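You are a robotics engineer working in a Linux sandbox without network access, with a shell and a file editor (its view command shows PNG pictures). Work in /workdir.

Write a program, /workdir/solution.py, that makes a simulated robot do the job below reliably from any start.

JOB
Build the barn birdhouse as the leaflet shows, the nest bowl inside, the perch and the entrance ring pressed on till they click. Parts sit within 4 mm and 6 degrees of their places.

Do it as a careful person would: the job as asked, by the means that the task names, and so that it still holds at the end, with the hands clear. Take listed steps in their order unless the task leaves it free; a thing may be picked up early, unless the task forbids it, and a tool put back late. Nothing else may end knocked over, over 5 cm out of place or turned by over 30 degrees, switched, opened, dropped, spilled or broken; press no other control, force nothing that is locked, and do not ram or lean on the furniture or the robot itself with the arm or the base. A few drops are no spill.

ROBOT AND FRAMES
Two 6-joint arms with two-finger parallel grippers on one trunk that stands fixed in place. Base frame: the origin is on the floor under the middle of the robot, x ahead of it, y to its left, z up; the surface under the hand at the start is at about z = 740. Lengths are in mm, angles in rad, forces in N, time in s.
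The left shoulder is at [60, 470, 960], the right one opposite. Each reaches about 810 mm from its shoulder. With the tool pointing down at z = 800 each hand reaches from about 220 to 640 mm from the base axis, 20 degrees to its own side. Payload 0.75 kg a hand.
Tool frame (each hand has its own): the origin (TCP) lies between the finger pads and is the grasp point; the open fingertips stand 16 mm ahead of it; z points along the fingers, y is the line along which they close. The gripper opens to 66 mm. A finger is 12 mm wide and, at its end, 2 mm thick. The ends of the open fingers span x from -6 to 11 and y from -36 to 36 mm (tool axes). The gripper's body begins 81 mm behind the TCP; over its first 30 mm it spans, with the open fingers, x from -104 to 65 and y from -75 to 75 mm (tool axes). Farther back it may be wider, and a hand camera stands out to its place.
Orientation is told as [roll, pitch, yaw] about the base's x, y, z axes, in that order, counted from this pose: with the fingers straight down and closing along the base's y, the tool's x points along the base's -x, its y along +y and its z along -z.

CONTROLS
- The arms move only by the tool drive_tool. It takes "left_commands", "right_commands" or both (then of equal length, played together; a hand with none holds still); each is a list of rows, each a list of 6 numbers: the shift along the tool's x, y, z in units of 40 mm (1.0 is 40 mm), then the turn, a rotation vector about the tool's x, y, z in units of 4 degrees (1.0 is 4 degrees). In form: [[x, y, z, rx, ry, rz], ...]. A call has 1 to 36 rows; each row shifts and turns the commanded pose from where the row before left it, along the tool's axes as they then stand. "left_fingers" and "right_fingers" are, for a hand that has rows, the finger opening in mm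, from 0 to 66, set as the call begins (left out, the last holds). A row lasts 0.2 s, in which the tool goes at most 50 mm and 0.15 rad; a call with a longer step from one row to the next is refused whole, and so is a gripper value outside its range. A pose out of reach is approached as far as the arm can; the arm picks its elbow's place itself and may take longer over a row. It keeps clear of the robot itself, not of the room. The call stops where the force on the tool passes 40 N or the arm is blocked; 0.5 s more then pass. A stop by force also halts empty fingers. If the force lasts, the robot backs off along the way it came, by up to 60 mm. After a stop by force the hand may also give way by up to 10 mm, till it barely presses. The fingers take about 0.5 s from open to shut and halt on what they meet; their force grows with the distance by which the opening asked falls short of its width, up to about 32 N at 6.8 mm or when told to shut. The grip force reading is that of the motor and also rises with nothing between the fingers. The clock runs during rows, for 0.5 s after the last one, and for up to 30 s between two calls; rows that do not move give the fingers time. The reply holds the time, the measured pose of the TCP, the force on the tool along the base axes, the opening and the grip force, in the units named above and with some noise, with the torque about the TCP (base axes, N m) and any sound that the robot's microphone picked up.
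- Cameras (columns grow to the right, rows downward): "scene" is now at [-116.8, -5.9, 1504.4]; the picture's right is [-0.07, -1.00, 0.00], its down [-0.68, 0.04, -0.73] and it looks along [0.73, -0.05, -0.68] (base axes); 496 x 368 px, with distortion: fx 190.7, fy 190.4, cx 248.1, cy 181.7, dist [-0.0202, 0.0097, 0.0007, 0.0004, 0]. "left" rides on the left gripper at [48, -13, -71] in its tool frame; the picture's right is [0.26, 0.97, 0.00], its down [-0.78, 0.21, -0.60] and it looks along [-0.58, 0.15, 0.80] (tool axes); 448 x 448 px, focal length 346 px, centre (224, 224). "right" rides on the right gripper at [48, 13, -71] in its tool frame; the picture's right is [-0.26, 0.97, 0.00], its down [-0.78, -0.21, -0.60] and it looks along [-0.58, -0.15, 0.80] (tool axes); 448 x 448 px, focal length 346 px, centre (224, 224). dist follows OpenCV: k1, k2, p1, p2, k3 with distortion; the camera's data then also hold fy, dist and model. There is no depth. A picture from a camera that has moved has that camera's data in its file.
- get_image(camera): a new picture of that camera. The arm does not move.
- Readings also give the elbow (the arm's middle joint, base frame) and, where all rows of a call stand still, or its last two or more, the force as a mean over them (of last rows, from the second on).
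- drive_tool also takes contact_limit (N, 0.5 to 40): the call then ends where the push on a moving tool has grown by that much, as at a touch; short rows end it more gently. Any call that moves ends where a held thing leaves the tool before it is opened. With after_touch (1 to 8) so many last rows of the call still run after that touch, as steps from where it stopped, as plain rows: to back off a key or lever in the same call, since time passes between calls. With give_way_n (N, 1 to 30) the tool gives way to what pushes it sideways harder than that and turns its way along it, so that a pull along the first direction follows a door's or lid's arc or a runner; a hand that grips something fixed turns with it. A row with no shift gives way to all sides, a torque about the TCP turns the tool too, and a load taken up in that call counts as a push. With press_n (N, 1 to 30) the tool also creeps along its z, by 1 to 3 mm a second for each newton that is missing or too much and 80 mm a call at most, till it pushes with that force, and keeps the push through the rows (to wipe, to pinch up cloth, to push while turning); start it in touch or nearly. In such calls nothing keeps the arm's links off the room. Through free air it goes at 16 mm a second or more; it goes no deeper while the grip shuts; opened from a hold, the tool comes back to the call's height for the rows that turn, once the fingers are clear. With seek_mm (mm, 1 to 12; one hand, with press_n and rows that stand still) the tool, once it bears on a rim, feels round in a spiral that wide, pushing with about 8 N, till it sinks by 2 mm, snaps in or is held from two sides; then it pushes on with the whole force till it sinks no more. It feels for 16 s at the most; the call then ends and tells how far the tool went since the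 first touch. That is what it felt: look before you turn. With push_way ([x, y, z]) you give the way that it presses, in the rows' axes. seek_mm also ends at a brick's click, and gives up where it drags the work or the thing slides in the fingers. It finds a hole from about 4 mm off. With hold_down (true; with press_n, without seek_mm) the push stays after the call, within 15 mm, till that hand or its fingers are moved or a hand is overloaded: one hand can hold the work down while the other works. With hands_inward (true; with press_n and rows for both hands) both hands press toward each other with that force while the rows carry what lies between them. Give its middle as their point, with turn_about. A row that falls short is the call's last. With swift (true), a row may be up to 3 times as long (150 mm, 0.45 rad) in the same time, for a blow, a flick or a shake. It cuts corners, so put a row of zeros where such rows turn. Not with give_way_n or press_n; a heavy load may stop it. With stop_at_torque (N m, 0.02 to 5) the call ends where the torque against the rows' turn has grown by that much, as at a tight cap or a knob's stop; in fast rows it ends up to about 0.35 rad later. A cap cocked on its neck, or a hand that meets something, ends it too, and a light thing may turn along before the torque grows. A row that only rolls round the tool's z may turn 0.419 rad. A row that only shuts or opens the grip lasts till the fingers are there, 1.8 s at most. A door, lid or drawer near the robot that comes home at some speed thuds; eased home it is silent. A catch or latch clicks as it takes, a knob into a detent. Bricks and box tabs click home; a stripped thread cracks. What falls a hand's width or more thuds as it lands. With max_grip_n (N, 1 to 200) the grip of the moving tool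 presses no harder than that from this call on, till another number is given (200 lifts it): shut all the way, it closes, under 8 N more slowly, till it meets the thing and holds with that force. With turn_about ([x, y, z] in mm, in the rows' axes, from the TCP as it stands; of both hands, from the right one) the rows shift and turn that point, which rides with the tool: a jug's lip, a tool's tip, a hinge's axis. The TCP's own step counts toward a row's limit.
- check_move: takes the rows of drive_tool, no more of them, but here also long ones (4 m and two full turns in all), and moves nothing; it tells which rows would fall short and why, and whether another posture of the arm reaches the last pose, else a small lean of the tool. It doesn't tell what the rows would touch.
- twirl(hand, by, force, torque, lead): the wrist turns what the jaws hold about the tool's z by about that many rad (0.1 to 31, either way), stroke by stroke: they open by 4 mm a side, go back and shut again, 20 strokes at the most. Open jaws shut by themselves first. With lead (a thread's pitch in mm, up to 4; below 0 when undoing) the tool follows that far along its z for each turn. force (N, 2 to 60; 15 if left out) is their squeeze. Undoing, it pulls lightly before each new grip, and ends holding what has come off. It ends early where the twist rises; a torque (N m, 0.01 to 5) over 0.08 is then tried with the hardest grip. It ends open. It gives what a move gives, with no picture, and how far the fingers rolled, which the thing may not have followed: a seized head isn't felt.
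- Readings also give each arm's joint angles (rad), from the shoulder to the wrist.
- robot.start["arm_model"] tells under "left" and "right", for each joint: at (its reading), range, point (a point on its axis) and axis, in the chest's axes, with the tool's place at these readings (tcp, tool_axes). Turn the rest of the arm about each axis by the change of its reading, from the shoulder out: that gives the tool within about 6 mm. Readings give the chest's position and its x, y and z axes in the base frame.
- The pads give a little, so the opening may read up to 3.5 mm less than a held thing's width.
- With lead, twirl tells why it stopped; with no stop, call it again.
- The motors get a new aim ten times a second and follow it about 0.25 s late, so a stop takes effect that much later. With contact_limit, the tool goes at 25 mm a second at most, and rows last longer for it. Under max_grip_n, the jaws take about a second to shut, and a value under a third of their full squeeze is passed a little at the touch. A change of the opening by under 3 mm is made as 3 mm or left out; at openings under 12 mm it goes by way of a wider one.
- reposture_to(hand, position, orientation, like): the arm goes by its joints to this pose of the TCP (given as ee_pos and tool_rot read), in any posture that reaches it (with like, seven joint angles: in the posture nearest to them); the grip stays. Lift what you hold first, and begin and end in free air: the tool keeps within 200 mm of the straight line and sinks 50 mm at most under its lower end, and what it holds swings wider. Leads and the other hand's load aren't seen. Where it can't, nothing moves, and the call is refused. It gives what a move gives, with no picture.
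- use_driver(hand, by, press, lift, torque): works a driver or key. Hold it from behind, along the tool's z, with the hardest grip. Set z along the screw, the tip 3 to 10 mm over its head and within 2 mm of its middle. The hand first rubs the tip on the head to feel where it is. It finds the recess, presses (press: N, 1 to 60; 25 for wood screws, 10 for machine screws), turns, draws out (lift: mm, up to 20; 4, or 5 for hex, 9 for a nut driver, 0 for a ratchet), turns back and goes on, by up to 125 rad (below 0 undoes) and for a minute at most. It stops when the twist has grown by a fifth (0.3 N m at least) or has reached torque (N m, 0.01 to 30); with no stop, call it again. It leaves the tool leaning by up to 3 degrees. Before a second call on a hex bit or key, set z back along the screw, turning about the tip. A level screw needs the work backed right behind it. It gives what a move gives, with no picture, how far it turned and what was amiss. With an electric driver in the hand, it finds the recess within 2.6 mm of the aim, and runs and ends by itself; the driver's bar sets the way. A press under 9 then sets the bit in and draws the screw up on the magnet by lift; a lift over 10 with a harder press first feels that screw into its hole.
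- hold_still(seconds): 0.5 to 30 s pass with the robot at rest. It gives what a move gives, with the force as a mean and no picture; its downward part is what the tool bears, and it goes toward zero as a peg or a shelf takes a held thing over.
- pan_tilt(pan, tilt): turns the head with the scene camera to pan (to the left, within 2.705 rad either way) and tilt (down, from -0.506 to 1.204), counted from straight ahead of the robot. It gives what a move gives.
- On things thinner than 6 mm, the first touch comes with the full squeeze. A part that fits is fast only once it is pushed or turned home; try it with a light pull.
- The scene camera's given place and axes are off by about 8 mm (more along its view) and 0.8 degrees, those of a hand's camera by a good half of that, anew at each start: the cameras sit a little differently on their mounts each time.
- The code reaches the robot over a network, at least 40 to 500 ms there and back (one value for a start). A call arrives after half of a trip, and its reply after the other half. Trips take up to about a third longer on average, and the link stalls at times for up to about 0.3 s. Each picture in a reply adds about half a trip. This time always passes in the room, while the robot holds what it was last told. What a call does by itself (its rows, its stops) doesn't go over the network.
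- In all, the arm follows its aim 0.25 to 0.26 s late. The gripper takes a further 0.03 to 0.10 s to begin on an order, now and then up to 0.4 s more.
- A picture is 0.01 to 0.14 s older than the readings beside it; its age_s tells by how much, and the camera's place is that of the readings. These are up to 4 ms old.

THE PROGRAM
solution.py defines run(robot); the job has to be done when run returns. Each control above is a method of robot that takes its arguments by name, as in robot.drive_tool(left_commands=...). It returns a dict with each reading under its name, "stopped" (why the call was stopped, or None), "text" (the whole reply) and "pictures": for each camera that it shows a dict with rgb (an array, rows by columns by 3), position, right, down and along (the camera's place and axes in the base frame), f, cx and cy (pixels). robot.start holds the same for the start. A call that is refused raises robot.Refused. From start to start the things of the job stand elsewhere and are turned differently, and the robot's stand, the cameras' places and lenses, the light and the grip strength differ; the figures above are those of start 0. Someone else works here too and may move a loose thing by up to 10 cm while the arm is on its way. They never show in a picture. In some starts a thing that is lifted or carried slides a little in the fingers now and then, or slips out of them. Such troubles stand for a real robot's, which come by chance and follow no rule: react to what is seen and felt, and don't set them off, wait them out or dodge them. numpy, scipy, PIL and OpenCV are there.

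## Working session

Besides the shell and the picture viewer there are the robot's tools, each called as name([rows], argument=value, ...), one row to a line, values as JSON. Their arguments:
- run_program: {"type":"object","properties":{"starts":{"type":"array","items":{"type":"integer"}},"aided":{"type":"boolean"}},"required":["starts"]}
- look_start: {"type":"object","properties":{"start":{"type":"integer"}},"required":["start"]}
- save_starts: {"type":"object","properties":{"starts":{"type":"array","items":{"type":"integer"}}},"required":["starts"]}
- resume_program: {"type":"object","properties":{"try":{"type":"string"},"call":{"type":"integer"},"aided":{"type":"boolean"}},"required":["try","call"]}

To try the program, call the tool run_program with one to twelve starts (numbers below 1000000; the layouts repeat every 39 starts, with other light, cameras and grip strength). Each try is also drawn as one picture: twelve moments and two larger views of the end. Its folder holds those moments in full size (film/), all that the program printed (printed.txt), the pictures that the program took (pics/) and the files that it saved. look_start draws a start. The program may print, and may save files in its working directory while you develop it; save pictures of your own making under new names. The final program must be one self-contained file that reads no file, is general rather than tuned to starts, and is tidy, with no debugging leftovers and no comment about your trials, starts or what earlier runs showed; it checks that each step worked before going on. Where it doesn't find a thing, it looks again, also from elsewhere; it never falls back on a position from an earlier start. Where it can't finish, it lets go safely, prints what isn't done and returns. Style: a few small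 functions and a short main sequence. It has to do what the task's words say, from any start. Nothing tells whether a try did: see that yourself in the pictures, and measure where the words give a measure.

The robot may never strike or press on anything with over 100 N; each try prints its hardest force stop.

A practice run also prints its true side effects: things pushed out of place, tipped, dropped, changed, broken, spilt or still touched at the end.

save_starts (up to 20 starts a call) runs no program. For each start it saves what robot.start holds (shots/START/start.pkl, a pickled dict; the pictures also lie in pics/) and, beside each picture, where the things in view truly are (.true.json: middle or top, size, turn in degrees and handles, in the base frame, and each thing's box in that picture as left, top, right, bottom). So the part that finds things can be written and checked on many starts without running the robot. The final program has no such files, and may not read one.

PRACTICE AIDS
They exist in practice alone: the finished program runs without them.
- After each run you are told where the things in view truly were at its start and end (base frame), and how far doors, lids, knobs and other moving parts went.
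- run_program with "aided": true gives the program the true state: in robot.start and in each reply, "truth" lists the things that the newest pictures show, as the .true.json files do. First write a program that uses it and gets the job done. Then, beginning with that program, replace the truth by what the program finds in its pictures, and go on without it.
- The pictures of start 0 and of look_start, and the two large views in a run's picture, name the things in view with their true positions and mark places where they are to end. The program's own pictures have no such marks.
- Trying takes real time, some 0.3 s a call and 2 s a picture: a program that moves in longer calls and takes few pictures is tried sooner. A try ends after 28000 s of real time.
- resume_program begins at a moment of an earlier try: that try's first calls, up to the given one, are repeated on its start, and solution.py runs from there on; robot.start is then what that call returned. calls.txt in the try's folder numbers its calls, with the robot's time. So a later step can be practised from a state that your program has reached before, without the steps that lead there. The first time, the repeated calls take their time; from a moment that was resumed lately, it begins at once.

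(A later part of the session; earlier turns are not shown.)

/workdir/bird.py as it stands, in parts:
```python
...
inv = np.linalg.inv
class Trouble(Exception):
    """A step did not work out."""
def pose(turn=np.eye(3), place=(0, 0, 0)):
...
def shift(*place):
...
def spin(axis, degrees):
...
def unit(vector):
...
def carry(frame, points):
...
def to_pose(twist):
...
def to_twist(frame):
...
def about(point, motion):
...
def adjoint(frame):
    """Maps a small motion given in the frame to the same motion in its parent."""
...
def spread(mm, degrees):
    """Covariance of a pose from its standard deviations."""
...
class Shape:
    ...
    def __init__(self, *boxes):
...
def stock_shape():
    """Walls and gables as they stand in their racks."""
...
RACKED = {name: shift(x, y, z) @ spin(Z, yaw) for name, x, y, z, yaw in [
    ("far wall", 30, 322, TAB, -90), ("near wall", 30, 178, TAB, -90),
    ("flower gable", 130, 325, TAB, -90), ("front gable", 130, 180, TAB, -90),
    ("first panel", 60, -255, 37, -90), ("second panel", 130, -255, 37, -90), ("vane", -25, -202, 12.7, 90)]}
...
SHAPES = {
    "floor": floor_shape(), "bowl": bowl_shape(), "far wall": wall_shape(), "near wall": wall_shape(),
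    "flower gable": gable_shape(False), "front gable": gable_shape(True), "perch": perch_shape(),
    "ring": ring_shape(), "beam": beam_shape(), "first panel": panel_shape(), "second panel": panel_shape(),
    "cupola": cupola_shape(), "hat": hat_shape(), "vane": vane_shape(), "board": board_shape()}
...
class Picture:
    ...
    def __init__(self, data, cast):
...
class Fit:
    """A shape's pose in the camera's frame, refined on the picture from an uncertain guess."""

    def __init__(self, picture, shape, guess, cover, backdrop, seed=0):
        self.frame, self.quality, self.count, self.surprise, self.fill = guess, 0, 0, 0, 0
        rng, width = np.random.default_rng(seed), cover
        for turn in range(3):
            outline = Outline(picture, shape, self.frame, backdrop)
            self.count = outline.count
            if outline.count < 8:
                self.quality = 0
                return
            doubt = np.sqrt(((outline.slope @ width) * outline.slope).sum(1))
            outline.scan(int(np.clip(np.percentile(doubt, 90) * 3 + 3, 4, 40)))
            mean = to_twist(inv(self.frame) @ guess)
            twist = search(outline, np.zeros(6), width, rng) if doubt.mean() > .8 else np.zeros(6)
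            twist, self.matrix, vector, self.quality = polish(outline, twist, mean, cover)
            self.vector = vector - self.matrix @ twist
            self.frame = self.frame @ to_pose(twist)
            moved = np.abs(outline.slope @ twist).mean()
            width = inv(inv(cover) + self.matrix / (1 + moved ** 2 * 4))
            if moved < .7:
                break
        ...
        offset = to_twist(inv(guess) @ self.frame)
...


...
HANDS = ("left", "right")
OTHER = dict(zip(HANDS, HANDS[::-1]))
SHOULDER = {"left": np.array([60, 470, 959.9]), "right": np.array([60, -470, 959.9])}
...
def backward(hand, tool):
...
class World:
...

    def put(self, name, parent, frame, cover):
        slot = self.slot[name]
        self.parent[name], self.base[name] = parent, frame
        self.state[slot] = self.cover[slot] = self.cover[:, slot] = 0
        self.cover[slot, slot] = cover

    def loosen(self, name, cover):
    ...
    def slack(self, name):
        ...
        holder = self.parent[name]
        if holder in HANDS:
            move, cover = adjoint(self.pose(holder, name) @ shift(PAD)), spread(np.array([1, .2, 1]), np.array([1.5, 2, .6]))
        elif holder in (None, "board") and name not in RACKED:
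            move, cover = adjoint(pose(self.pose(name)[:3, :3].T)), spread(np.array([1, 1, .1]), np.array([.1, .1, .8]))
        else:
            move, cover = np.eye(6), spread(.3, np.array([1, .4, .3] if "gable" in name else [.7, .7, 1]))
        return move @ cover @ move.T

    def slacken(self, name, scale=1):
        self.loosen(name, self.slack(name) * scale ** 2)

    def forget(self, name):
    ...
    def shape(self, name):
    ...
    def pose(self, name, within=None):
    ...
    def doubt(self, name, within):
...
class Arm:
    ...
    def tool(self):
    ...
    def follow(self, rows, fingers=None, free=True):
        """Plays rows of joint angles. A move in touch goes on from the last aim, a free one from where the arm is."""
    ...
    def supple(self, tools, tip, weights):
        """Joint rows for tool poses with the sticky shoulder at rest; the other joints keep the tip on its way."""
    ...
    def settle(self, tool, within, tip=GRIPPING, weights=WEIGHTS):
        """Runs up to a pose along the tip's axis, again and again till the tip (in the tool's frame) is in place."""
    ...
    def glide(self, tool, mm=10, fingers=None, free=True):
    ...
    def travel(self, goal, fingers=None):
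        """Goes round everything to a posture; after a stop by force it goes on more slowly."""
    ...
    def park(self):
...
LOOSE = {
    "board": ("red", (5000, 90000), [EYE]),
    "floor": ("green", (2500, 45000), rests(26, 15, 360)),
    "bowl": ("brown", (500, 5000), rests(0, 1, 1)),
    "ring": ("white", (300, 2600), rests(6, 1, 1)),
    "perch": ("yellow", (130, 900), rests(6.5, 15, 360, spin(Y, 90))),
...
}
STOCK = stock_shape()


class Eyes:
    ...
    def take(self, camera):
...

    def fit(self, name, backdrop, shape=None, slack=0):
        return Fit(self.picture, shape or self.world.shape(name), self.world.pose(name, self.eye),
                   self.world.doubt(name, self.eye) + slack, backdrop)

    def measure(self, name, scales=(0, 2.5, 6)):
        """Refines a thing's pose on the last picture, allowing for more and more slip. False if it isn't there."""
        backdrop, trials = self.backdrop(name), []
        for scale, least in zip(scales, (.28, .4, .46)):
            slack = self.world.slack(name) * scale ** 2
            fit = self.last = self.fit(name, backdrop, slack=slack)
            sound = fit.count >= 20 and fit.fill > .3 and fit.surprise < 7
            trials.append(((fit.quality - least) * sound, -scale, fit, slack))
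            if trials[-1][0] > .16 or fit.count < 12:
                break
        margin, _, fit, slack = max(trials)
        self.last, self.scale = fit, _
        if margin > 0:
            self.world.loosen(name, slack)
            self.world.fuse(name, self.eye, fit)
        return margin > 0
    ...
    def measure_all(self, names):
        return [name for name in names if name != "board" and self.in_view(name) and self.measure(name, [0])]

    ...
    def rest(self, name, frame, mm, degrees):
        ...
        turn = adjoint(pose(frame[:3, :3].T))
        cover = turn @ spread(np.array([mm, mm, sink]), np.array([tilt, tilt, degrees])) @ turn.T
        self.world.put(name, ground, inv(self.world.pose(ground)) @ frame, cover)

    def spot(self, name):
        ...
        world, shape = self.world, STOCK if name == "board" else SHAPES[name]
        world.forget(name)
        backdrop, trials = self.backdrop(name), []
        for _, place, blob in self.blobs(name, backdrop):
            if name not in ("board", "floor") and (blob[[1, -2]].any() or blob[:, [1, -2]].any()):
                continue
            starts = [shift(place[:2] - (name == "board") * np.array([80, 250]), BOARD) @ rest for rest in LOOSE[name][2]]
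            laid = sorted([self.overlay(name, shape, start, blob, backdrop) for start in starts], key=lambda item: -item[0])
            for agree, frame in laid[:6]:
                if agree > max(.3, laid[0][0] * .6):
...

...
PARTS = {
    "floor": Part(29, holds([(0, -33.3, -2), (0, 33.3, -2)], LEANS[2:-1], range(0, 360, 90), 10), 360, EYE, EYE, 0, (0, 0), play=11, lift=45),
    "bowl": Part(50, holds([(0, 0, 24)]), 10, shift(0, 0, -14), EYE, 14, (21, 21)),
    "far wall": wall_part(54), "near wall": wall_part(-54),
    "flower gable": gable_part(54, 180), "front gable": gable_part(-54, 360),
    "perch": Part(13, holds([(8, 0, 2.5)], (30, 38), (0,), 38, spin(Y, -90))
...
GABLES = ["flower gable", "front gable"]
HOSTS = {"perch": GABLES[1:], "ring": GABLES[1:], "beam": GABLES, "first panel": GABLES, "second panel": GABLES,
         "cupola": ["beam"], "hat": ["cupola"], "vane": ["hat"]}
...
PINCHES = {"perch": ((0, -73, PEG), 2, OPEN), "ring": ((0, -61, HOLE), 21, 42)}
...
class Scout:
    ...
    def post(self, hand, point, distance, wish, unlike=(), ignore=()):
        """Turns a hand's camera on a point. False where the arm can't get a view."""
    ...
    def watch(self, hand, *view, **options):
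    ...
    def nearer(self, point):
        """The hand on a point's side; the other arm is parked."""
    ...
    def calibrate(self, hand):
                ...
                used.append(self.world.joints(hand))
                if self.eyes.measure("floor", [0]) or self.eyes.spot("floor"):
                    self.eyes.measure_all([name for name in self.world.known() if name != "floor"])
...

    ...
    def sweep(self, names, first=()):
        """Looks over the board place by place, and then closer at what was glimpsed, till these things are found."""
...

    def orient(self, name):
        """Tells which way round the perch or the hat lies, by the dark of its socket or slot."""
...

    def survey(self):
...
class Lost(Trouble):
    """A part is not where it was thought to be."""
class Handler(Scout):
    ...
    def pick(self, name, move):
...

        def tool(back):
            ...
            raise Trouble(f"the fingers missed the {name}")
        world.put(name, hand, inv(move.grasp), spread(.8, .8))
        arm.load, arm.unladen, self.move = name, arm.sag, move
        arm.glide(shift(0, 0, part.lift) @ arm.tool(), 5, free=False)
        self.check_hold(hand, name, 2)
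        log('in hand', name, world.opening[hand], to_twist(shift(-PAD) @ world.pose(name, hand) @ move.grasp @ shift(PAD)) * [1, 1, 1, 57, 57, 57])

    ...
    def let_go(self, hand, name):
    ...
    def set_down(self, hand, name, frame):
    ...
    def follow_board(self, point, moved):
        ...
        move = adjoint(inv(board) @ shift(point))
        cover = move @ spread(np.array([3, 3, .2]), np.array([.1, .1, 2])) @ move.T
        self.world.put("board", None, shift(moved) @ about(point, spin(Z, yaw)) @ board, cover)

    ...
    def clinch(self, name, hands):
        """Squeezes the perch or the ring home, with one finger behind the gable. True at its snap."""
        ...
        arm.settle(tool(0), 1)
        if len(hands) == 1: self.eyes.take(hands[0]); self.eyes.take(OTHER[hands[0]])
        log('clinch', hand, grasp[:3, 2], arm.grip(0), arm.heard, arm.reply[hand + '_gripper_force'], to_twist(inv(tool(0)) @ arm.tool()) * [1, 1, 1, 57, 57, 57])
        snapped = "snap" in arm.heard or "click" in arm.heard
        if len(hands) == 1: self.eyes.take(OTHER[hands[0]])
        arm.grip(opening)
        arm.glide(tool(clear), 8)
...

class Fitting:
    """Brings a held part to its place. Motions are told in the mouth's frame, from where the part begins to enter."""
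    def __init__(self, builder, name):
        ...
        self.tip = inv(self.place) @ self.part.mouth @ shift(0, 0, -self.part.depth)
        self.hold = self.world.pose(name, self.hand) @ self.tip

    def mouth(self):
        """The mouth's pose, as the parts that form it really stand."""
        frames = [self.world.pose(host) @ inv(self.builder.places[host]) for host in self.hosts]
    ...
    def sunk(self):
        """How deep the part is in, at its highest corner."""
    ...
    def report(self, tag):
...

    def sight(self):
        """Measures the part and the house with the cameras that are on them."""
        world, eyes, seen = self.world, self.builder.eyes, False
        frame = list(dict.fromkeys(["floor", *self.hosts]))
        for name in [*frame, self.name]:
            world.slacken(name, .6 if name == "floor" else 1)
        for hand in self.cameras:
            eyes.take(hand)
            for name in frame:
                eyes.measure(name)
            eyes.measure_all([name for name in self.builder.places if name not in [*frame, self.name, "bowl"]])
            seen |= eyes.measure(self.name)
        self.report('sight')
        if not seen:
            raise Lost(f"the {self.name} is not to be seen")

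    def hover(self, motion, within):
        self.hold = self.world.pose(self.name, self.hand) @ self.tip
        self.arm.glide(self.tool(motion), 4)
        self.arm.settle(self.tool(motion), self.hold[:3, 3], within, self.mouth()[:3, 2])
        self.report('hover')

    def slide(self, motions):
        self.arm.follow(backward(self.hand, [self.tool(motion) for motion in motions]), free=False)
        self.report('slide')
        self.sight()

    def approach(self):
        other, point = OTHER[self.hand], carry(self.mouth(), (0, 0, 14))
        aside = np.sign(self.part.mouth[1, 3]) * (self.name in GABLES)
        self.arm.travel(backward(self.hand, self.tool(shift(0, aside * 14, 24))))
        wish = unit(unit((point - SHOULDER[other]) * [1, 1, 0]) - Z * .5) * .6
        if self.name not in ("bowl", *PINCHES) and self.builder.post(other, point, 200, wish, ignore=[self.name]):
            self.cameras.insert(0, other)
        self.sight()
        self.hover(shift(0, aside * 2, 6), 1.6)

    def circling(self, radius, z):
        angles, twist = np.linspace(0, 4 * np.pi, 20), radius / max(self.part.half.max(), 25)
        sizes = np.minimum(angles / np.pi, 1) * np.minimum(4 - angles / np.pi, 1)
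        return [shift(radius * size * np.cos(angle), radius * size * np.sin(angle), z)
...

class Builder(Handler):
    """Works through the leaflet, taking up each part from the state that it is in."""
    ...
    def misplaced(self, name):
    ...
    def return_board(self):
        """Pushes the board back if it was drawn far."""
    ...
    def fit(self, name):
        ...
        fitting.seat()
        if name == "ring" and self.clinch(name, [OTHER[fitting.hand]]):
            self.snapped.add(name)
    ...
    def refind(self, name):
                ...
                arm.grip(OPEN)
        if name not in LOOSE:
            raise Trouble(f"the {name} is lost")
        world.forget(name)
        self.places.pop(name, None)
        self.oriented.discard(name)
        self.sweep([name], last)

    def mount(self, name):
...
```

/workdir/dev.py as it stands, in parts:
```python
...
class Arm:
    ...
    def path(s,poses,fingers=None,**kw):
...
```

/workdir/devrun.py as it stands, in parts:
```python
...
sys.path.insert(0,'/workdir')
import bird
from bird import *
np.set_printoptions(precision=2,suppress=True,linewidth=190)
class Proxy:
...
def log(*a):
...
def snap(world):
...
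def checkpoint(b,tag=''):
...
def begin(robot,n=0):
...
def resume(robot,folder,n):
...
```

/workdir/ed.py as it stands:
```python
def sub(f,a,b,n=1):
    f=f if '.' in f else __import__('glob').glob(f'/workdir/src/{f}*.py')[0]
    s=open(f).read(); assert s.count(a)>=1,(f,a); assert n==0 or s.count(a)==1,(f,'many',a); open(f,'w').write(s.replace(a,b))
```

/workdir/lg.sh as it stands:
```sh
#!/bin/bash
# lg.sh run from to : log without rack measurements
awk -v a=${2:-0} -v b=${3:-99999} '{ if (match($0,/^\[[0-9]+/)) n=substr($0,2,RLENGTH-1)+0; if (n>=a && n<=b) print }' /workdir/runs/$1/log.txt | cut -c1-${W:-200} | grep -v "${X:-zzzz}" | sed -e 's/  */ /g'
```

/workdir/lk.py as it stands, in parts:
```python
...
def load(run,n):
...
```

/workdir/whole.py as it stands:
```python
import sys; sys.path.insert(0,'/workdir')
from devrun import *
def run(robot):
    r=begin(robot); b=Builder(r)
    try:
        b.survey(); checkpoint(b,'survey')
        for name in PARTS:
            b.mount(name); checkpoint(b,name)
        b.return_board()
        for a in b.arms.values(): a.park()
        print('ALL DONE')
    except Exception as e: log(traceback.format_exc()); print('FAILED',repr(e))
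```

```bash
cd /workdir; X='settle\|wall\|ring\|perch' ./lg.sh 020_start33 393 432 | cut -c1-130; ls runs/020_start33/look_04[0-3]* | sed 's/.*look_//' | tr '\n' ' '
```

```text
[393 877s] r floor: NO q0.13 f0.02 n23 s1.6 d0.5/0.1
[393 877s] r flower gable: NO q0.00 f0.00 n4 s0.0 d0.0/0.0
[393 877s] r front gable: ok q0.36 f0.50 n272 s2.7 d0.5/0.6
[393 877s] r first panel: ok q0.80 f0.76 n180 s1.6 d0.2/0.2
[393 877s] sight [ 1.05 0.05 -10.91 -0.2 0.02 0.43] 10.7
[393 877s] off first panel 1.7 0.5
[393 877s] == checkpoint first panel
[393 877s] plan second panel right 5.5 z [-0.87 0. -0.5 ]
[396 892s] r second panel: ok q0.69 f0.83 n136 s1.4 d0.5/0.5
[398 894s] r second panel: ok q0.66 f0.75 n136 s0.4 d0.1/0.1
[402 900s] gripped second panel 6.8 [ 0.26 0.72 -0.26 -0.05 -0.1 -0.2 ]
[404 902s] r second panel: ok q0.62 f0.68 n180 s0.5 d1.3/0.7
[404 902s] in hand second panel 6.8 [-0.42 0.5 -0.34 0.07 -0.64 0.06]
[407 913s] l floor: ok q0.50 f0.30 n187 s2.0 d0.7/0.8
[407 913s] l flower gable: ok q0.62 f0.83 n184 s2.5 d1.0/0.7
[407 913s] l front gable: ok q0.55 f0.46 n168 s1.1 d0.5/0.2
[407 913s] l beam: ok q0.48 f0.57 n77 s1.9 d0.3/0.1
[407 913s] l first panel: ok q0.76 f0.63 n94 s1.5 d0.2/0.1
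[407 913s] l second panel: ok q0.79 f0.88 n202 s2.4 d1.2/0.3
[408 913s] r floor: NO q0.00 f0.00 n0 s0.0 d0.0/0.0
[408 913s] r flower gable: NO q0.00 f0.00 n0 s0.0 d0.0/0.0
[408 913s] r front gable: ok q0.54 f0.65 n133 s2.7 d0.6/0.5
[408 913s] r second panel: ok q0.51 f0.68 n178 s1.9 d0.3/0.2
[408 913s] sight [ 2.56 2.09 27.9 -0.27 -1.2 -0.61] -28.3
[410 919s] hover [-0.26 -0.12 5.72 -0.1 -0.06 0.12] -5.8
[411 919s] l floor: NO q0.48 f0.27 n189 s0.7 d0.2/0.2
[411 919s] l flower gable: ok q0.76 f0.87 n234 s0.8 d0.6/0.2
[411 919s] l front gable: ok q0.53 f0.47 n148 s0.8 d0.3/0.2
[411 919s] l beam: ok q0.67 f0.67 n184 s2.2 d0.2/0.3
[411 919s] l first panel: ok q0.80 f0.66 n97 s0.6 d0.1/0.1
[411 919s] l second panel: ok q0.78 f0.92 n199 s0.6 d0.7/0.1
[412 919s] r floor: NO q0.00 f0.00 n0 s0.0 d0.0/0.0
[412 919s] r flower gable: NO q0.00 f0.00 n0 s0.0 d0.0/0.0
[412 919s] r front gable: ok q0.50 f0.49 n132 s1.2 d0.2/0.4
[412 919s] r second panel: ok q0.48 f0.64 n181 s3.4 d7.4/4.8 x2.5
[412 919s] sight [-7.54 -3.84 4.17 0.25 -3.87 2.95] -4.7
[414 925s] hover [-0.33 -0.05 1.68 -0.12 0.01 0.15] -1.8
[415 927s] slide [ 3.09 1.98 0.53 0.48 -0.87 -0.09] -1.0
[416 927s] l floor: ok q0.70 f0.42 n190 s0.8 d0.3/0.3
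[416 927s] l flower gable: ok q0.63 f0.82 n231 s0.8 d0.2/0.3
[416 927s] l front gable: ok q0.55 f0.58 n165 s0.6 d0.1/0.2
[416 927s] l beam: NO q0.25 f0.21 n182 s2.1 d0.5/0.1
[416 927s] l first panel: ok q0.74 f0.64 n96 s1.1 d0.2/0.1
[416 927s] l second panel: ok q0.57 f0.88 n204 s4.2 d7.4/3.3
[417 927s] r floor: NO q0.00 f0.00 n0 s0.0 d0.0/0.0
[417 927s] r flower gable: NO q0.00 f0.00 n0 s0.0 d0.0/0.0
[417 927s] r front gable: NO q0.19 f0.32 n52 s1.2 d0.2/0.3
[417 927s] r second panel: ok q0.62 f0.70 n97 s0.8 d2.5/3.1 x6
[417 927s] sight [11.48 4.2 1.01 0.37 2.85 -3.52] -1.6
[418 934s] slide [11.5 4.01 1.06 0.51 3.28 -3.35] -1.8
[419 934s] l floor: ok q0.70 f0.41 n189 s0.4 d0.0/0.1
[419 934s] l flower gable: ok q0.70 f0.84 n281 s0.5 d0.2/0.1
[419 934s] l front gable: ok q0.51 f0.60 n201 s1.5 d0.5/0.6
[419 934s] l beam: ok q0.46 f0.39 n117 s1.1 d0.2/0.1
[419 934s] l first panel: ok q0.79 f0.67 n96 s0.9 d0.2/0.1
[419 934s] l second panel: ok q0.73 f0.90 n205 s2.2 d2.4/0.4
[420 934s] r floor: NO q0.00 f0.00 n0 s0.0 d0.0/0.0
[420 934s] r flower gable: NO q0.00 f0.00 n0 s0.0 d0.0/0.0
[420 934s] r front gable: NO q0.14 f0.27 n55 s1.3 d0.4/0.3
[420 934s] r second panel: ok q0.55 f0.71 n90 s2.2 d0.6/0.2
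[420 934s] sight [ 9.25 6.15 1.52 0.4 2.93 -3.32] -2.1
[421 942s] slide [ 9.95 5.39 1.68 0.41 3.06 -3.05] -2.3
[422 942s] l floor: ok q0.64 f0.37 n192 s0.3 d0.1/0.0
[422 942s] l flower gable: ok q0.68 f0.87 n269 s1.1 d0.3/0.4
[422 942s] l front gable: ok q0.48 f0.64 n195 s1.0 d0.4/0.4
[422 942s] l beam: ok q0.35 f0.37 n125 s1.6 d0.2/0.2
[422 942s] l first panel: ok q0.74 f0.65 n96 s1.6 d0.2/0.1
[422 942s] l second panel: ok q0.74 f0.92 n206 s0.9 d0.7/0.2
[423 942s] r floor: NO q0.00 f0.00 n0 s0.0 d0.0/0.0
[423 942s] r flower gable: NO q0.00 f0.00 n0 s0.0 d0.0/0.0
[423 942s] r front gable: NO q0.19 f0.20 n69 s2.9 d2.4/7.2 x6
[423 942s] r second panel: ok q0.58 f0.70 n100 s2.2 d0.3/0.3
[423 942s] sight [ 9.33 6.4 2.11 0.6 3.21 -3.17] -2.9
[425 946s] l floor: ok q0.57 f0.33 n191 s0.5 d0.1/0.1
[425 946s] l flower gable: ok q0.70 f0.88 n201 s1.2 d0.4/0.7
[425 946s] l front gable: ok q0.56 f0.61 n179 s0.4 d0.1/0.2
[425 946s] l beam: ok q0.46 f0.47 n144 s1.3 d0.3/0.1
[425 946s] l first panel: ok q0.77 f0.64 n94 s0.8 d0.1/0.0
[425 946s] l second panel: ok q0.72 f0.90 n207 s0.8 d0.5/0.2
[426 946s] r floor: NO q0.00 f0.00 n0 s0.0 d0.0/0.0
[426 946s] r flower gable: NO q0.00 f0.00 n0 s0.0 d0.0/0.0
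[426 946s] r front gable: ok q0.50 f0.50 n77 s2.4 d0.7/0.8
[426 946s] r second panel: ok q0.51 f0.68 n115 s0.8 d0.1/0.1
[426 946s] sight [ 5.29 5.77 4.62 -0.26 3.8 -2.59] -5.3
[428 951s] hover [ 0.23 0.1 2.05 -0.03 -0.04 -0.04] -2.1
[429 954s] slide [ 2.16 1.66 0.84 0.42 -0.14 -0.22] -1.2
[430 954s] l floor: NO q0.51 f0.28 n190 s0.4 d0.1/0.1
[430 954s] l flower gable: ok q0.72 f0.87 n224 s0.9 d0.1/0.8
[430 954s] l front gable: ok q0.50 f0.51 n163 s0.9 d0.2/0.6
[430 954s] l beam: ok q0.59 f0.63 n187 s2.2 d0.5/0.1
[430 954s] l first panel: ok q0.79 f0.64 n95 s0.3 d0.0/0.0
[430 954s] l second panel: ok q0.76 f0.91 n209 s0.7 d0.5/0.3
[431 954s] r floor: NO q0.09 f0.02 n9 s0.0 d0.0/0.0
[431 954s] r flower gable: NO q0.00 f0.00 n0 s0.0 d0.0/0.0
[431 954s] r front gable: ok q0.45 f0.41 n110 s0.9 d0.3/0.3
[431 954s] r second panel: ok q0.51 f0.71 n94 s1.0 d0.1/0.2
[431 954s] sight [ 2.39 0.37 0.85 0.47 0.06 -0.44] -1.2
[432 961s] slide [0.95 0.15 0.9 0.31 0.36 0.16] -1.2
0404.pkl 0407.pkl 0408.pkl 0411.pkl 0412.pkl 0416.pkl 0417.pkl 0419.pkl 0420.pkl 0422.pkl 0423.pkl 0425.pkl 0426.pkl 0430.pkl 0431.pkl 0433.pkl 0434.pkl 0436.pkl 0437.pkl 0439.pkl 
```

```bash
cd /workdir; python lk.py 020_start33 408 412 417 411 416 419 c=3
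```

```text
(no output)
```

View /workdir/v/a.png

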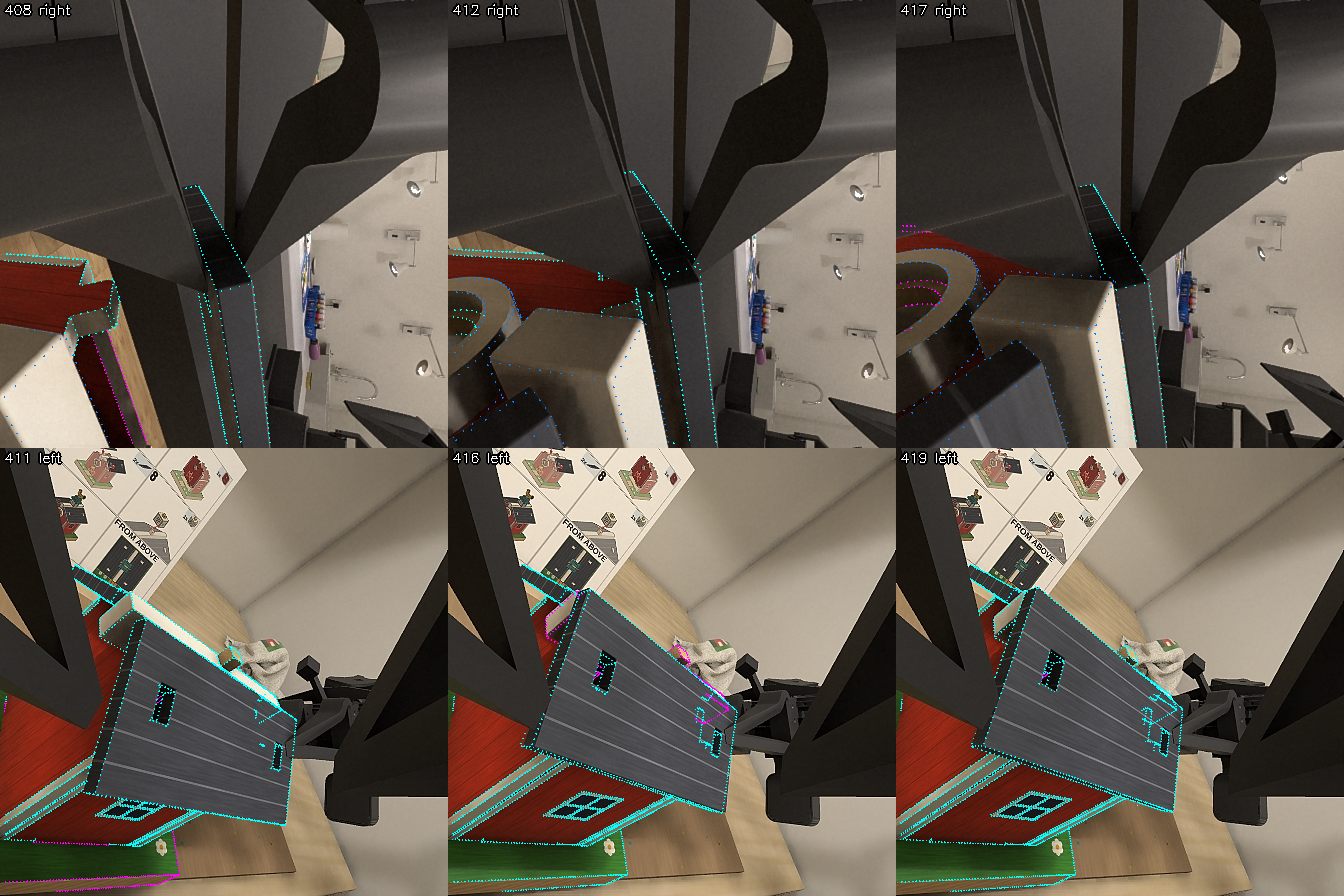

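```bash
cd /workdir; python - <<'E'
from ed import sub
# --- estimator
sub('s5','''    def put(self, name, parent, frame, cover):
        slot = self.slot[name]
        self.parent[name], self.base[name] = parent, frame
        self.state[slot] = self.cover[slot] = self.cover[:, slot] = 0
        self.cover[slot, slot] = cover
''','''    def put(self, name, parent, frame, cover, twist=0):
        slot = self.slot[name]
        self.parent[name], self.base[name], self.state[slot] = parent, frame, twist
        self.cover[slot] = self.cover[:, slot] = 0
        self.cover[slot, slot] = cover
''')
sub('s5','''        elif holder in (None, "board") and name not in RACKED:
            move, cover = adjoint(pose(self.pose(name)[:3, :3].T)), spread(np.array([1, 1, .1]), np.array([.1, .1, .8]))
        else:
            move, cover = np.eye(6), spread(.3, np.array([1, .4, .3] if "gable" in name else [.7, .7, 1]))
        return move @ cover @ move.T

    def slacken(self, name, scale=1):
        self.loosen''','''        elif "wall" in name or "gable" in name or holder == "board" and name in RACKED:
            move, cover = adjoint(shift(0, 0, SHAPES[name].boxes[:, 0, 2].min() + 8)), spread(.3, (1, .4, .3))
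        else:
            move = adjoint(pose(self.pose(name, holder)[:3, :3].T))
            cover = spread((.35, 1, .35), .6) if holder == "floor" else spread((1, 1, .1), (.1, .1, .8))
        return move @ cover @ move.T

    def slacken(self, name, scale=1):
        """Allows for a small slide since the last look; a mounted part stays near its seat."""
        if self.parent[name] == "floor":
            for values in (self.state, self.cover, self.cover.T):
                values[self.slot[name]] *= .8
        self.loosen''')
sub('s5','spread(np.array([1, .2, 1]), np.array([1.5, 2, .6]))','spread((1, .2, 1), (1.5, 2, .6))')
sub('s7','spread(np.array([mm, mm, sink]), np.array([tilt, tilt, degrees]))','spread((mm, mm, sink), (tilt, tilt, degrees))')
sub('sa','spread(np.array([3, 3, .2]), np.array([.1, .1, 2]))','spread((3, 3, .2), (.1, .1, 2))')
# --- multi-start
sub('s3','''    def __init__(self, picture, shape, guess, cover, backdrop, seed=0):
        self.frame, self.quality, self.count, self.surprise, self.fill = guess, 0, 0, 0, 0
        rng, width = np.random.default_rng(seed), cover
''','''    def __init__(self, picture, shape, guess, cover, backdrop, start=np.zeros(6)):
        self.frame, self.quality, self.count, self.surprise, self.fill = guess @ to_pose(start), 0, 0, 0, 0
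        rng, width = np.random.default_rng(0), cover / (8 if start.any() else 1)
''')
sub('s7','''    def fit(self, name, backdrop, shape=None, slack=0):
        return Fit(self.picture, shape or self.world.shape(name), self.world.pose(name, self.eye),
                   self.world.doubt(name, self.eye) + slack, backdrop)

    def measure(self, name, scales=(0, 2.5, 6)):
        """Refines a thing's pose on the last picture, allowing for more and more slip. False if it isn't there."""
        backdrop, trials = self.backdrop(name), []
        for scale, least in zip(scales, (.28, .4, .46)):
            slack = self.world.slack(name) * scale ** 2
            fit = self.last = self.fit(name, backdrop, slack=slack)
            sound = fit.count >= 20 and fit.fill > .3 and fit.surprise < 7
            trials.append(((fit.quality - least) * sound, -scale, fit, slack))
            if trials[-1][0] > .16 or fit.count < 12:
                break
        margin, _, fit, slack = max(trials)
        self.last, self.scale = fit, _
        if margin > 0:
            self.world.loosen(name, slack)
''','''    def fit(self, name, backdrop, shape=None, slack=0, start=np.zeros(6)):
        return Fit(self.picture, shape or self.world.shape(name), self.world.pose(name, self.eye),
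                   self.world.doubt(name, self.eye) + slack, backdrop, start)

    def measure(self, name, far=True):
        """Refines a thing's pose on the last picture, if need be allowing for a far slip. False if it isn't there."""
        backdrop, slack, trials = self.backdrop(name), self.world.slack(name), []
        sizes, ways = np.linalg.eigh(slack * np.outer(REACH, REACH))
        starts = [ways[:, k] * sizes[k] ** .5 * share / REACH for k in (-1, -2) for share in (4, -4)]
        tries = [(0, .28, np.zeros(6)), (2.5, .4, np.zeros(6))] + [(6, .46, start) for start in [np.zeros(6), *starts]]
        for scale, least, start in tries[:None if far else 1]:
            fit = self.fit(name, backdrop, slack=slack * scale ** 2, start=start)
            sound = fit.count >= (50 if scale else 20) and fit.fill > .3 and fit.surprise < 7
            trials.append(((fit.quality - least) * sound, -len(trials), fit, scale))
            if max(trials)[0] > (.16 if len(trials) < 3 else .05) or trials[0][2].count < 12:
                break
        margin, _, fit, scale = max(trials)
        self.last, self.scale = fit, _
        if margin > 0:
            self.world.loosen(name, slack * scale ** 2)
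''')
sub('s7','STOCK = stock_shape()','STOCK = stock_shape()\nREACH = np.repeat([1, 60], 3)')
sub('s7','self.measure(name, [0])','self.measure(name, far=False)')
sub('s9','self.eyes.measure("floor", [0])','self.eyes.measure("floor", far=False)')
# --- fitting
s=open('src/sa_build.py').read()
a=s.index('    def sight(self):'); b=s.index('class Builder')
s=s[:a]+'''    def sight(self):
        """Measures the part and the house with the cameras that are on them."""
        world, eyes, seen = self.world, self.builder.eyes, set()
        bearing = list(dict.fromkeys(["floor", *self.hosts]))
        others = [name for name in self.builder.places if name not in [*bearing, self.name, "bowl"]]
        for name in [*bearing, *others, self.name]:
            world.slacken(name, .6 if name == "floor" else 1)
        for hand in self.cameras:
            eyes.take(hand)
            seen |= {name for name in bearing if eyes.measure(name, far=name not in seen)}
            eyes.measure_all(others)
            seen |= {name for name in [self.name] if eyes.measure(name, far=name not in seen)}
        self.report('sight')
        if self.name not in seen:
            raise Lost(f"the {self.name} is not to be seen")

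    def hover(self, motion, within):
        self.hold = self.world.pose(self.name, self.hand) @ self.tip
        self.arm.glide(self.tool(shift(0, 0, 4) @ motion), 4)
        self.arm.settle(self.tool(motion), within, self.hold, self.weights)
        self.report('hover')

    def slide(self, motions, short=False):
        tools = np.array([self.tool(motion) for motion in motions])
        self.arm.follow(self.arm.supple(tools, self.hold, self.weights) if short else backward(self.hand, tools), free=False)
        self.report('slide')
        self.sight()

    def approach(self):
        other, point = OTHER[self.hand], carry(self.mouth(), (0, 0, 14))
        aside = np.sign(self.part.mouth[1, 3]) * (self.name in GABLES)
        self.arm.travel(backward(self.hand, self.tool(shift(0, aside * 14, 24))))
        wish = unit(unit((point - SHOULDER[other]) * [1, 1, 0]) - Z * .5) * .6
        if "panel" in self.name:
            wish = wish * .6 - self.mouth()[:3, 2] * .7
        if self.name not in ("bowl", *PINCHES) and self.builder.post(other, point, 200, wish, ignore=[self.name]):
            self.cameras.insert(0, other)
        self.sight()
        self.hover(shift(0, aside * 2, 6), 1.6)

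    def circling(self, radius, z):
        """A rubbing motion. On the roof it keeps across the ridge, as the gables would tilt along it."""
        angles, twist = np.linspace(0, 4 * np.pi, 20), radius / max(self.part.half.max(), 25)
        sizes = np.minimum(angles / np.pi, 1) * np.minimum(4 - angles / np.pi, 1)
        return [shift(radius * size * np.cos(angle), radius * size * np.sin(angle) * (self.name not in ROOF), z)
                @ spin(Z, np.degrees(twist * size * np.sin(angle * 1.5)) * .7) for angle, size in zip(angles, sizes)]

    def hook(self):
        """Hangs the ring on its collar by its top, lets it centre itself there, and swings it on."""
        stations = np.array([(2, 1, 8), (2, -2.5, 8), (-1.5, -3, 8), (-1.2, -4, 2), (-.5, -5.5, 1)])
        rows = np.vstack([np.linspace(first, second, 4, False) for first, second in zip(stations, stations[1:])])
        motions = [shift(0, lift, z) @ about((0, 17, 0), spin(X, -tilt)) for lift, z, tilt in rows]
        self.hover(motions[0], .8)
        self.slide(motions[1:])

    def enter(self):
        """Gets the part's end into its mouth: by straight tries a little apart, and by feeling round for it."""
        for attempt, aim in enumerate(PECKS):
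            self.sight()
            if self.name == "ring":
                self.hook()
            else:
                self.hover(shift(aim, 1.8), .5)
                self.slide([shift(aim, z) for z in np.linspace(1, -3.5, 6)], short=True)
            for radius in (1.3, 2.3)[:max(0, attempt // 3 if self.name in ROOF else attempt + 1)]:
                if self.sunk() < 1.4:
                    self.slide(self.circling(radius, -3.5))
            if self.sunk() >= 1.4:
                return
            self.arm.glide(self.tool(shift(0, 0, 6)), 3)
        raise Trouble(f"the {self.name} does not go in")

    def seat(self):
        """Slides the part home, or as far as it goes before its snap."""
        depth = self.part.depth - 2 * (self.name in PINCHES)
        for radius, beyond in ((0, 1), (1, 2), (1.8, 4), (2.5, 6)):
            if self.sunk() > depth - 1.6 - .8 * (self.name in ROOF):
                return
            zs = np.linspace(-max(self.sunk(), 3), -depth - beyond, 8)
            self.slide([shift(0, 0, z) for z in zs] + (self.circling(radius, zs[-1]) if radius else []))
        if self.sunk() < depth / 2:
            raise Trouble(f"the {self.name} sticks")

    def straighten(self):
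        """Draws a leaning roof back over the floor's middle by the part that sits on it."""
        for gain in (1, 1.5, 2):
            lean = (self.world.pose(self.name, "floor") - self.place)[1, 3]
            log('lean', round(lean, 1), [round((self.world.pose(g, 'floor') @ shift(0, 0, 125))[1, 3], 1) for g in GABLES])
            if abs(lean) < 1.5:
                return
            self.slide([shift(0, -lean * gain * share, -self.part.depth) for share in (.3, .6, 1)])

    def release(self):
        offset = to_twist(inv(self.place) @ self.world.pose(self.name, "floor"))
        self.world.put(self.name, "floor", self.place, spread(1.5, 1.5), offset * .7)
        self.builder.places[self.name] = self.place
        self.builder.let_go(self.hand, self.name)
        self.sight()


'''+s[b:]
open('src/sa_build.py','w').write(s)
sub('sa','''        self.hold = self.world.pose(name, self.hand) @ self.tip

''','''        self.hold = self.world.pose(name, self.hand) @ self.tip
        self.weights = np.r_[1, 1, .3, np.maximum(self.part.half[::-1] * .5, 12), max(self.part.half.max() * .8, 12)]

''')
sub('sa','''class Fitting:''','''PECKS = [(0, 0), (0, 0), (0, .6), (0, -.6), (.6, 0), (-.6, 0), (0, 1.2), (0, -1.2)]


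class Fitting:''')
sub('s8','''HOSTS = {''','''ROOF = ["beam", "first panel", "second panel", "cupola", "hat", "vane"]
HOSTS = {''')
sub('sa','''        if name == "ring" and self.clinch(name, [OTHER[fitting.hand]]):''','''        if name in ROOF:
            fitting.straighten()
        if name == "ring" and self.clinch(name, [OTHER[fitting.hand]]):''')
sub('sa','''        world.put(name, hand, inv(move.grasp), spread(.8, .8))
        arm.load, arm.unladen, self.move = name, arm.sag, move
        arm.glide(shift(0, 0, part.lift) @ arm.tool(), 5, free=False)
''','''        out = (world.pose("floor") @ part.mouth)[:3, 2] if world.parent[name] == "floor" else Z
        self.move, self.source = move, world.pose(name, "board")
        world.put(name, hand, inv(move.grasp), spread(.8, .8))
        arm.load, arm.unladen = name, arm.sag
        arm.glide(shift(out * part.lift) @ arm.tool(), 5, free=False)
''')
sub('sa','''        if len(hands) == 1: self.eyes.take(hands[0]); self.eyes.take(OTHER[hands[0]])
''','')
sub('sa','''        if len(hands) == 1: self.eyes.take(OTHER[hands[0]])
''','')
sub('sa','''        if name not in LOOSE:
            raise Trouble(f"the {name} is lost")
        world.forget(name)
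        self.places.pop(name, None)
        self.oriented.discard(name)
        self.sweep([name], last)
''','''        world.forget(name)
        self.places.pop(name, None)
        self.oriented.discard(name)
        if name in LOOSE:
            self.sweep([name], last)
        else:
            self.inspect(name, "board", RACKED[name])
''')
sub('s9','''    def orient(self, name):''','''    def inspect(self, name, parent, frame):
        """Looks for a thing at a given seat, from one side after another. True if it is there."""
        point = carry(self.world.pose(parent) @ frame, SHAPES[name].boxes[0].mean(0))
        for wish in (X - Z, Y - Z, -Y - Z):
            self.world.put(name, parent, frame, spread(1.5, 1.5))
            if self.watch(self.nearer(point), point, 230, wish * .6, ignore=[name]) and self.eyes.measure(name):
                return True
        self.world.forget(name)
        return False

    def orient(self, name):''')
s=open('src/sa_build.py').read()
s+='''
    def review(self):
        """Looks the house over from both sides. Gives the parts that are not in place."""
        seen = {"floor", "bowl"}
        for hand in HANDS:
            self.arms[OTHER[hand]].park()
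            point = carry(self.world.pose("floor"), (0, 0, 110))
            if self.watch(hand, point, 260, unit(point - SHOULDER[hand]), ignore=self.places):
                for name in self.places:
                    self.world.slacken(name)
                seen |= {name for name in self.places if name != "bowl" and self.eyes.measure(name, far=name not in seen)}
        log('review', seen)
        return [name for name in PARTS if name not in self.places or name != "floor" and self.misplaced(name)]

    def retire(self):
        """Puts back what a hand still holds, and takes both hands away."""
        for hand, arm in self.arms.items():
            if arm.load:
                name = arm.load
                with contextlib.suppress(Trouble, self.robot.Refused):
                    arm.glide(shift(0, 0, 30) @ arm.tool())
                    self.set_down(hand, name, self.world.pose("board") @ self.source)
        for arm in self.arms.values():
            with contextlib.suppress(Trouble, self.robot.Refused):
                if arm.load:
                    self.let_go(arm.hand, arm.load)
                arm.park()
'''
open('src/sa_build.py','w').write(s)
open('src/sb_main.py','w').write('''

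def run(robot):
    builder = Builder(robot)
    try:
        builder.survey()
        for name in PARTS:
            builder.mount(name)
        builder.return_board()
        undone = builder.review()
    except (Trouble, robot.Refused) as trouble:
        print("Stopped:", trouble)
        undone = [name for name in PARTS if name not in builder.places]
    builder.retire()
    print("Not in place: " + ", ".join(undone) if undone else "The birdhouse is built.")
''')
open('whole.py','w').write('''import sys; sys.path.insert(0,'/workdir')
from devrun import *
def run(robot):
    whole(robot)
''')
open('devrun.py','a').write('''
def whole(robot,folder=None,n=0,upto=None,before=None):
    if folder: b=resume(robot,folder,n)
    else: b=Builder(begin(robot))
    try:
        if before: before(b)
        if not folder: b.survey(); checkpoint(b,'survey')
        for name in PARTS:
            if name in b.places and (name not in PINCHES or name in b.snapped): continue
            b.mount(name); checkpoint(b,name)
            if name==upto: print('UPTO',name); return
        b.return_board()
        print('ALL DONE',b.review())
    except Exception as e: log(traceback.format_exc()); print('FAILED',repr(e))
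    try: b.retire()
    except Exception as e: log(traceback.format_exc()); print('RETIRE FAILED',repr(e))
''')
E
python build.py; python - <<'E'
import re
s=open('/workdir/devrun.py').read()
s=s.replace("import bird\nfrom bird import *","import bird\nfrom bird import *\ndel run")
open('/workdir/devrun.py','w').write(s)
E
cat > t9.py <<'E'
from lk import *
r=load('020_start16',231); e=r['eyes']; e.world=w=r['before']; name='front gable'
print(e.measure(name),e.scale,e.last.quality,to_twist(inv(RACKED[name])@w.pose(name,'board'))*[1,1,1,57,57,57])
E
python t9.py; python -m pyflakes bird.py 2>&1 | grep -v "'log'" | head; X='\] \+[lrs] ' ./lg.sh 020_start16 73 105 | cut -c1-150
```

```text
True -3 0.5526567281390733 [-0.34  0.11 -0.49 -5.44  0.14 -0.08]
python3.13: No module named pyflakes
[73 229s] == checkpoint floor
[73 229s] plan bowl left 1.6 z [ 0.61 -0.11 -0.79]
[79 247s] settle [ 1.72 15.01 -25.4 ] 2.74
[80 248s] settle [ 1.83 15.75 -25.93] 2.96
[81 249s] settle [ 1.56 16.34 -25.79] 3.5
[81 249s] gripped bowl 0 [ 16.94 15.74 -19.11 -1.69 2.49 1.76]
[83 253s] TROUBLE the fingers missed the bowl
[83 253s] plan bowl left 2.4 z [ 0.61 -0.11 -0.79]
[88 259s] settle [ 2.46 -6.13 15.44] 1.81
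[89 260s] settle [ 2.2 -4.15 15.25] 1.34
[90 261s] settle [ 2.98 -5.16 14.35] 1.78
[91 262s] gripped bowl 42.6 [-12.42 -6.73 9.42 1.15 -1.87 -1.22]
[93 266s] TROUBLE the fingers missed the bowl
[93 266s] plan bowl left 2.8 z [ 0.61 -0.11 -0.79]
[98 272s] settle [ 3.29 2.09 -3.25] 1.24
[99 273s] settle [ 3.67 4.81 -1.21] 0.5
[100 274s] settle [ 4.1 6.33 -0.19] 0.6
[101 275s] settle [4.09 6.22 0.01] 0.56
[102 277s] gripped bowl 51.7 [ 0.86 -1.27 0.84 0.04 0.1 -0.22]
[104 279s] in hand bowl 51.7 [ 1.91 0.23 1.62 0.3 -0.13 0.06]
```

```bash
cd /workdir; cp whole.py solution.py
```

```text
(no output)
```

run_program(starts=[0,1])

```text
start 0: the program ran to its end; ended at 737 s after 319 calls; force stops 0; side effects: none; picture: runs/027_start0/film.png
truly, at the start (base frame, mm): birdhouse floor middle [460.0, -33.0, 759.0], turned -103.0 degrees; nest bowl middle [372.0, -174.0, 763.0], turned 97.0 degrees; front gable middle [575.0, 160.0, 820.0], turned -90.0 degrees; flower gable middle [580.0, 305.0, 820.0], turned -90.0 degrees; window wall middle [480.0, 302.0, 804.0], turned -90.0 degrees; roof panel middle [580.0, -275.0, 783.0], turned -170.0 degrees; window wall middle [480.0, 158.0, 804.0], turned -90.0 degrees; roof panel middle [510.0, -275.0, 783.0], turned -170.0 degrees; ridge beam middle [334.0, 244.0, 765.0], turned -87.0 degrees; wooden cupola middle [340.0, 365.0, 763.0], turned -139.0 degrees; cupola roof middle [284.0, 101.0, 758.0], turned 177.0 degrees; rooster vane middle [425.0, -222.0, 772.0], turned -90.0 degrees; entrance ring middle [313.0, -350.0, 752.0], turned 109.0 degrees; wooden perch middle [385.0, -387.0, 752.0], turned -8.0 degrees; birdhouse project board middle [450.0, -20.0, 749.0], turned -90.0 degrees
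truly, at the end (base frame, mm): birdhouse floor middle [413.0, 12.0, 759.0], turned 19.0 degrees; nest bowl middle [409.0, 21.0, 775.0], turned 15.0 degrees; front gable middle [429.0, -34.0, 833.0], turned 19.0 degrees; flower gable middle [392.0, 72.0, 833.0], turned 19.0 degrees; window wall middle [461.0, 39.0, 817.0], turned -71.0 degrees; roof panel middle [580.0, -275.0, 783.0], turned -7.0 degrees; window wall middle [359.0, 4.0, 817.0], turned -71.0 degrees; roof panel middle [510.0, -275.0, 783.0], turned -7.0 degrees; ridge beam middle [334.0, 244.0, 765.0], turned -87.0 degrees; wooden cupola middle [340.0, 365.0, 763.0], turned -140.0 degrees; cupola roof middle [310.0, 158.0, 758.0], turned 180.0 degrees; rooster vane middle [425.0, -221.0, 772.0], turned -90.0 degrees; entrance ring middle [313.0, -350.0, 752.0], turned 109.0 degrees
perch: the perch did not click
perch: the perch did not click
perch: the perch did not click
perch: the perch did not click
FAILED Trouble('the perch did not click')

start 1: the program ran to its end; ended at 700 s after 306 calls; force stops 0; side effects: none; picture: runs/027_start1/film.png
truly, at the start (base frame, mm): birdhouse floor middle [391.0, -113.0, 759.0], turned -89.0 degrees; nest bowl middle [360.0, -252.0, 763.0], turned -179.0 degrees; front gable middle [577.0, 55.0, 820.0], turned -89.0 degrees; flower gable middle [580.0, 200.0, 820.0], turned -89.0 degrees; window wall middle [480.0, 196.0, 804.0], turned -89.0 degrees; roof panel middle [586.0, -380.0, 783.0], turned -91.0 degrees; window wall middle [481.0, 52.0, 804.0], turned -89.0 degrees; roof panel middle [516.0, -380.0, 783.0], turned -91.0 degrees; ridge beam middle [345.0, 137.0, 765.0], turned -93.0 degrees; wooden cupola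 middle [407.0, 204.0, 763.0], turned -10.0 degrees; cupola roof middle [299.0, 193.0, 758.0], turned 134.0 degrees; rooster vane middle [430.0, -328.0, 772.0], turned -89.0 degrees; entrance ring middle [320.0, -333.0, 752.0], turned 151.0 degrees; wooden perch middle [477.0, -453.0, 752.0], turned 133.0 degrees; birdhouse project board middle [453.0, -126.0, 749.0], turned -89.0 degrees
truly, at the end (base frame, mm): birdhouse floor middle [354.0, 2.0, 759.0], turned 0.0 degrees; nest bowl middle [355.0, 12.0, 775.0], turned 61.0 degrees; front gable middle [354.0, -47.0, 833.0], turned 0.0 degrees; flower gable middle [355.0, 66.0, 833.0], turned 0.0 degrees; window wall middle [409.0, 12.0, 817.0], turned -90.0 degrees; roof panel middle [586.0, -379.0, 783.0], turned -14.0 degrees; window wall middle [300.0, 12.0, 817.0], turned -90.0 degrees; roof panel middle [516.0, -379.0, 783.0], turned -14.0 degrees; ridge beam middle [346.0, 137.0, 765.0], turned -93.0 degrees; wooden cupola middle [407.0, 204.0, 763.0], turned -10.0 degrees; cupola roof middle [299.0, 193.0, 758.0], turned 134.0 degrees; rooster vane middle [430.0, -327.0, 772.0], turned -89.0 degrees; entrance ring middle [320.0, -333.0, 752.0], turned 151.0 degrees; wooden perch middle [458.0, -474.0, 752.0], turned 61.0 degrees
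perch: the fingers missed the perch
perch: the fingers missed the perch
perch: the fingers missed the perch
perch: the fingers missed the perch
FAILED Trouble('the fingers missed the perch')
```

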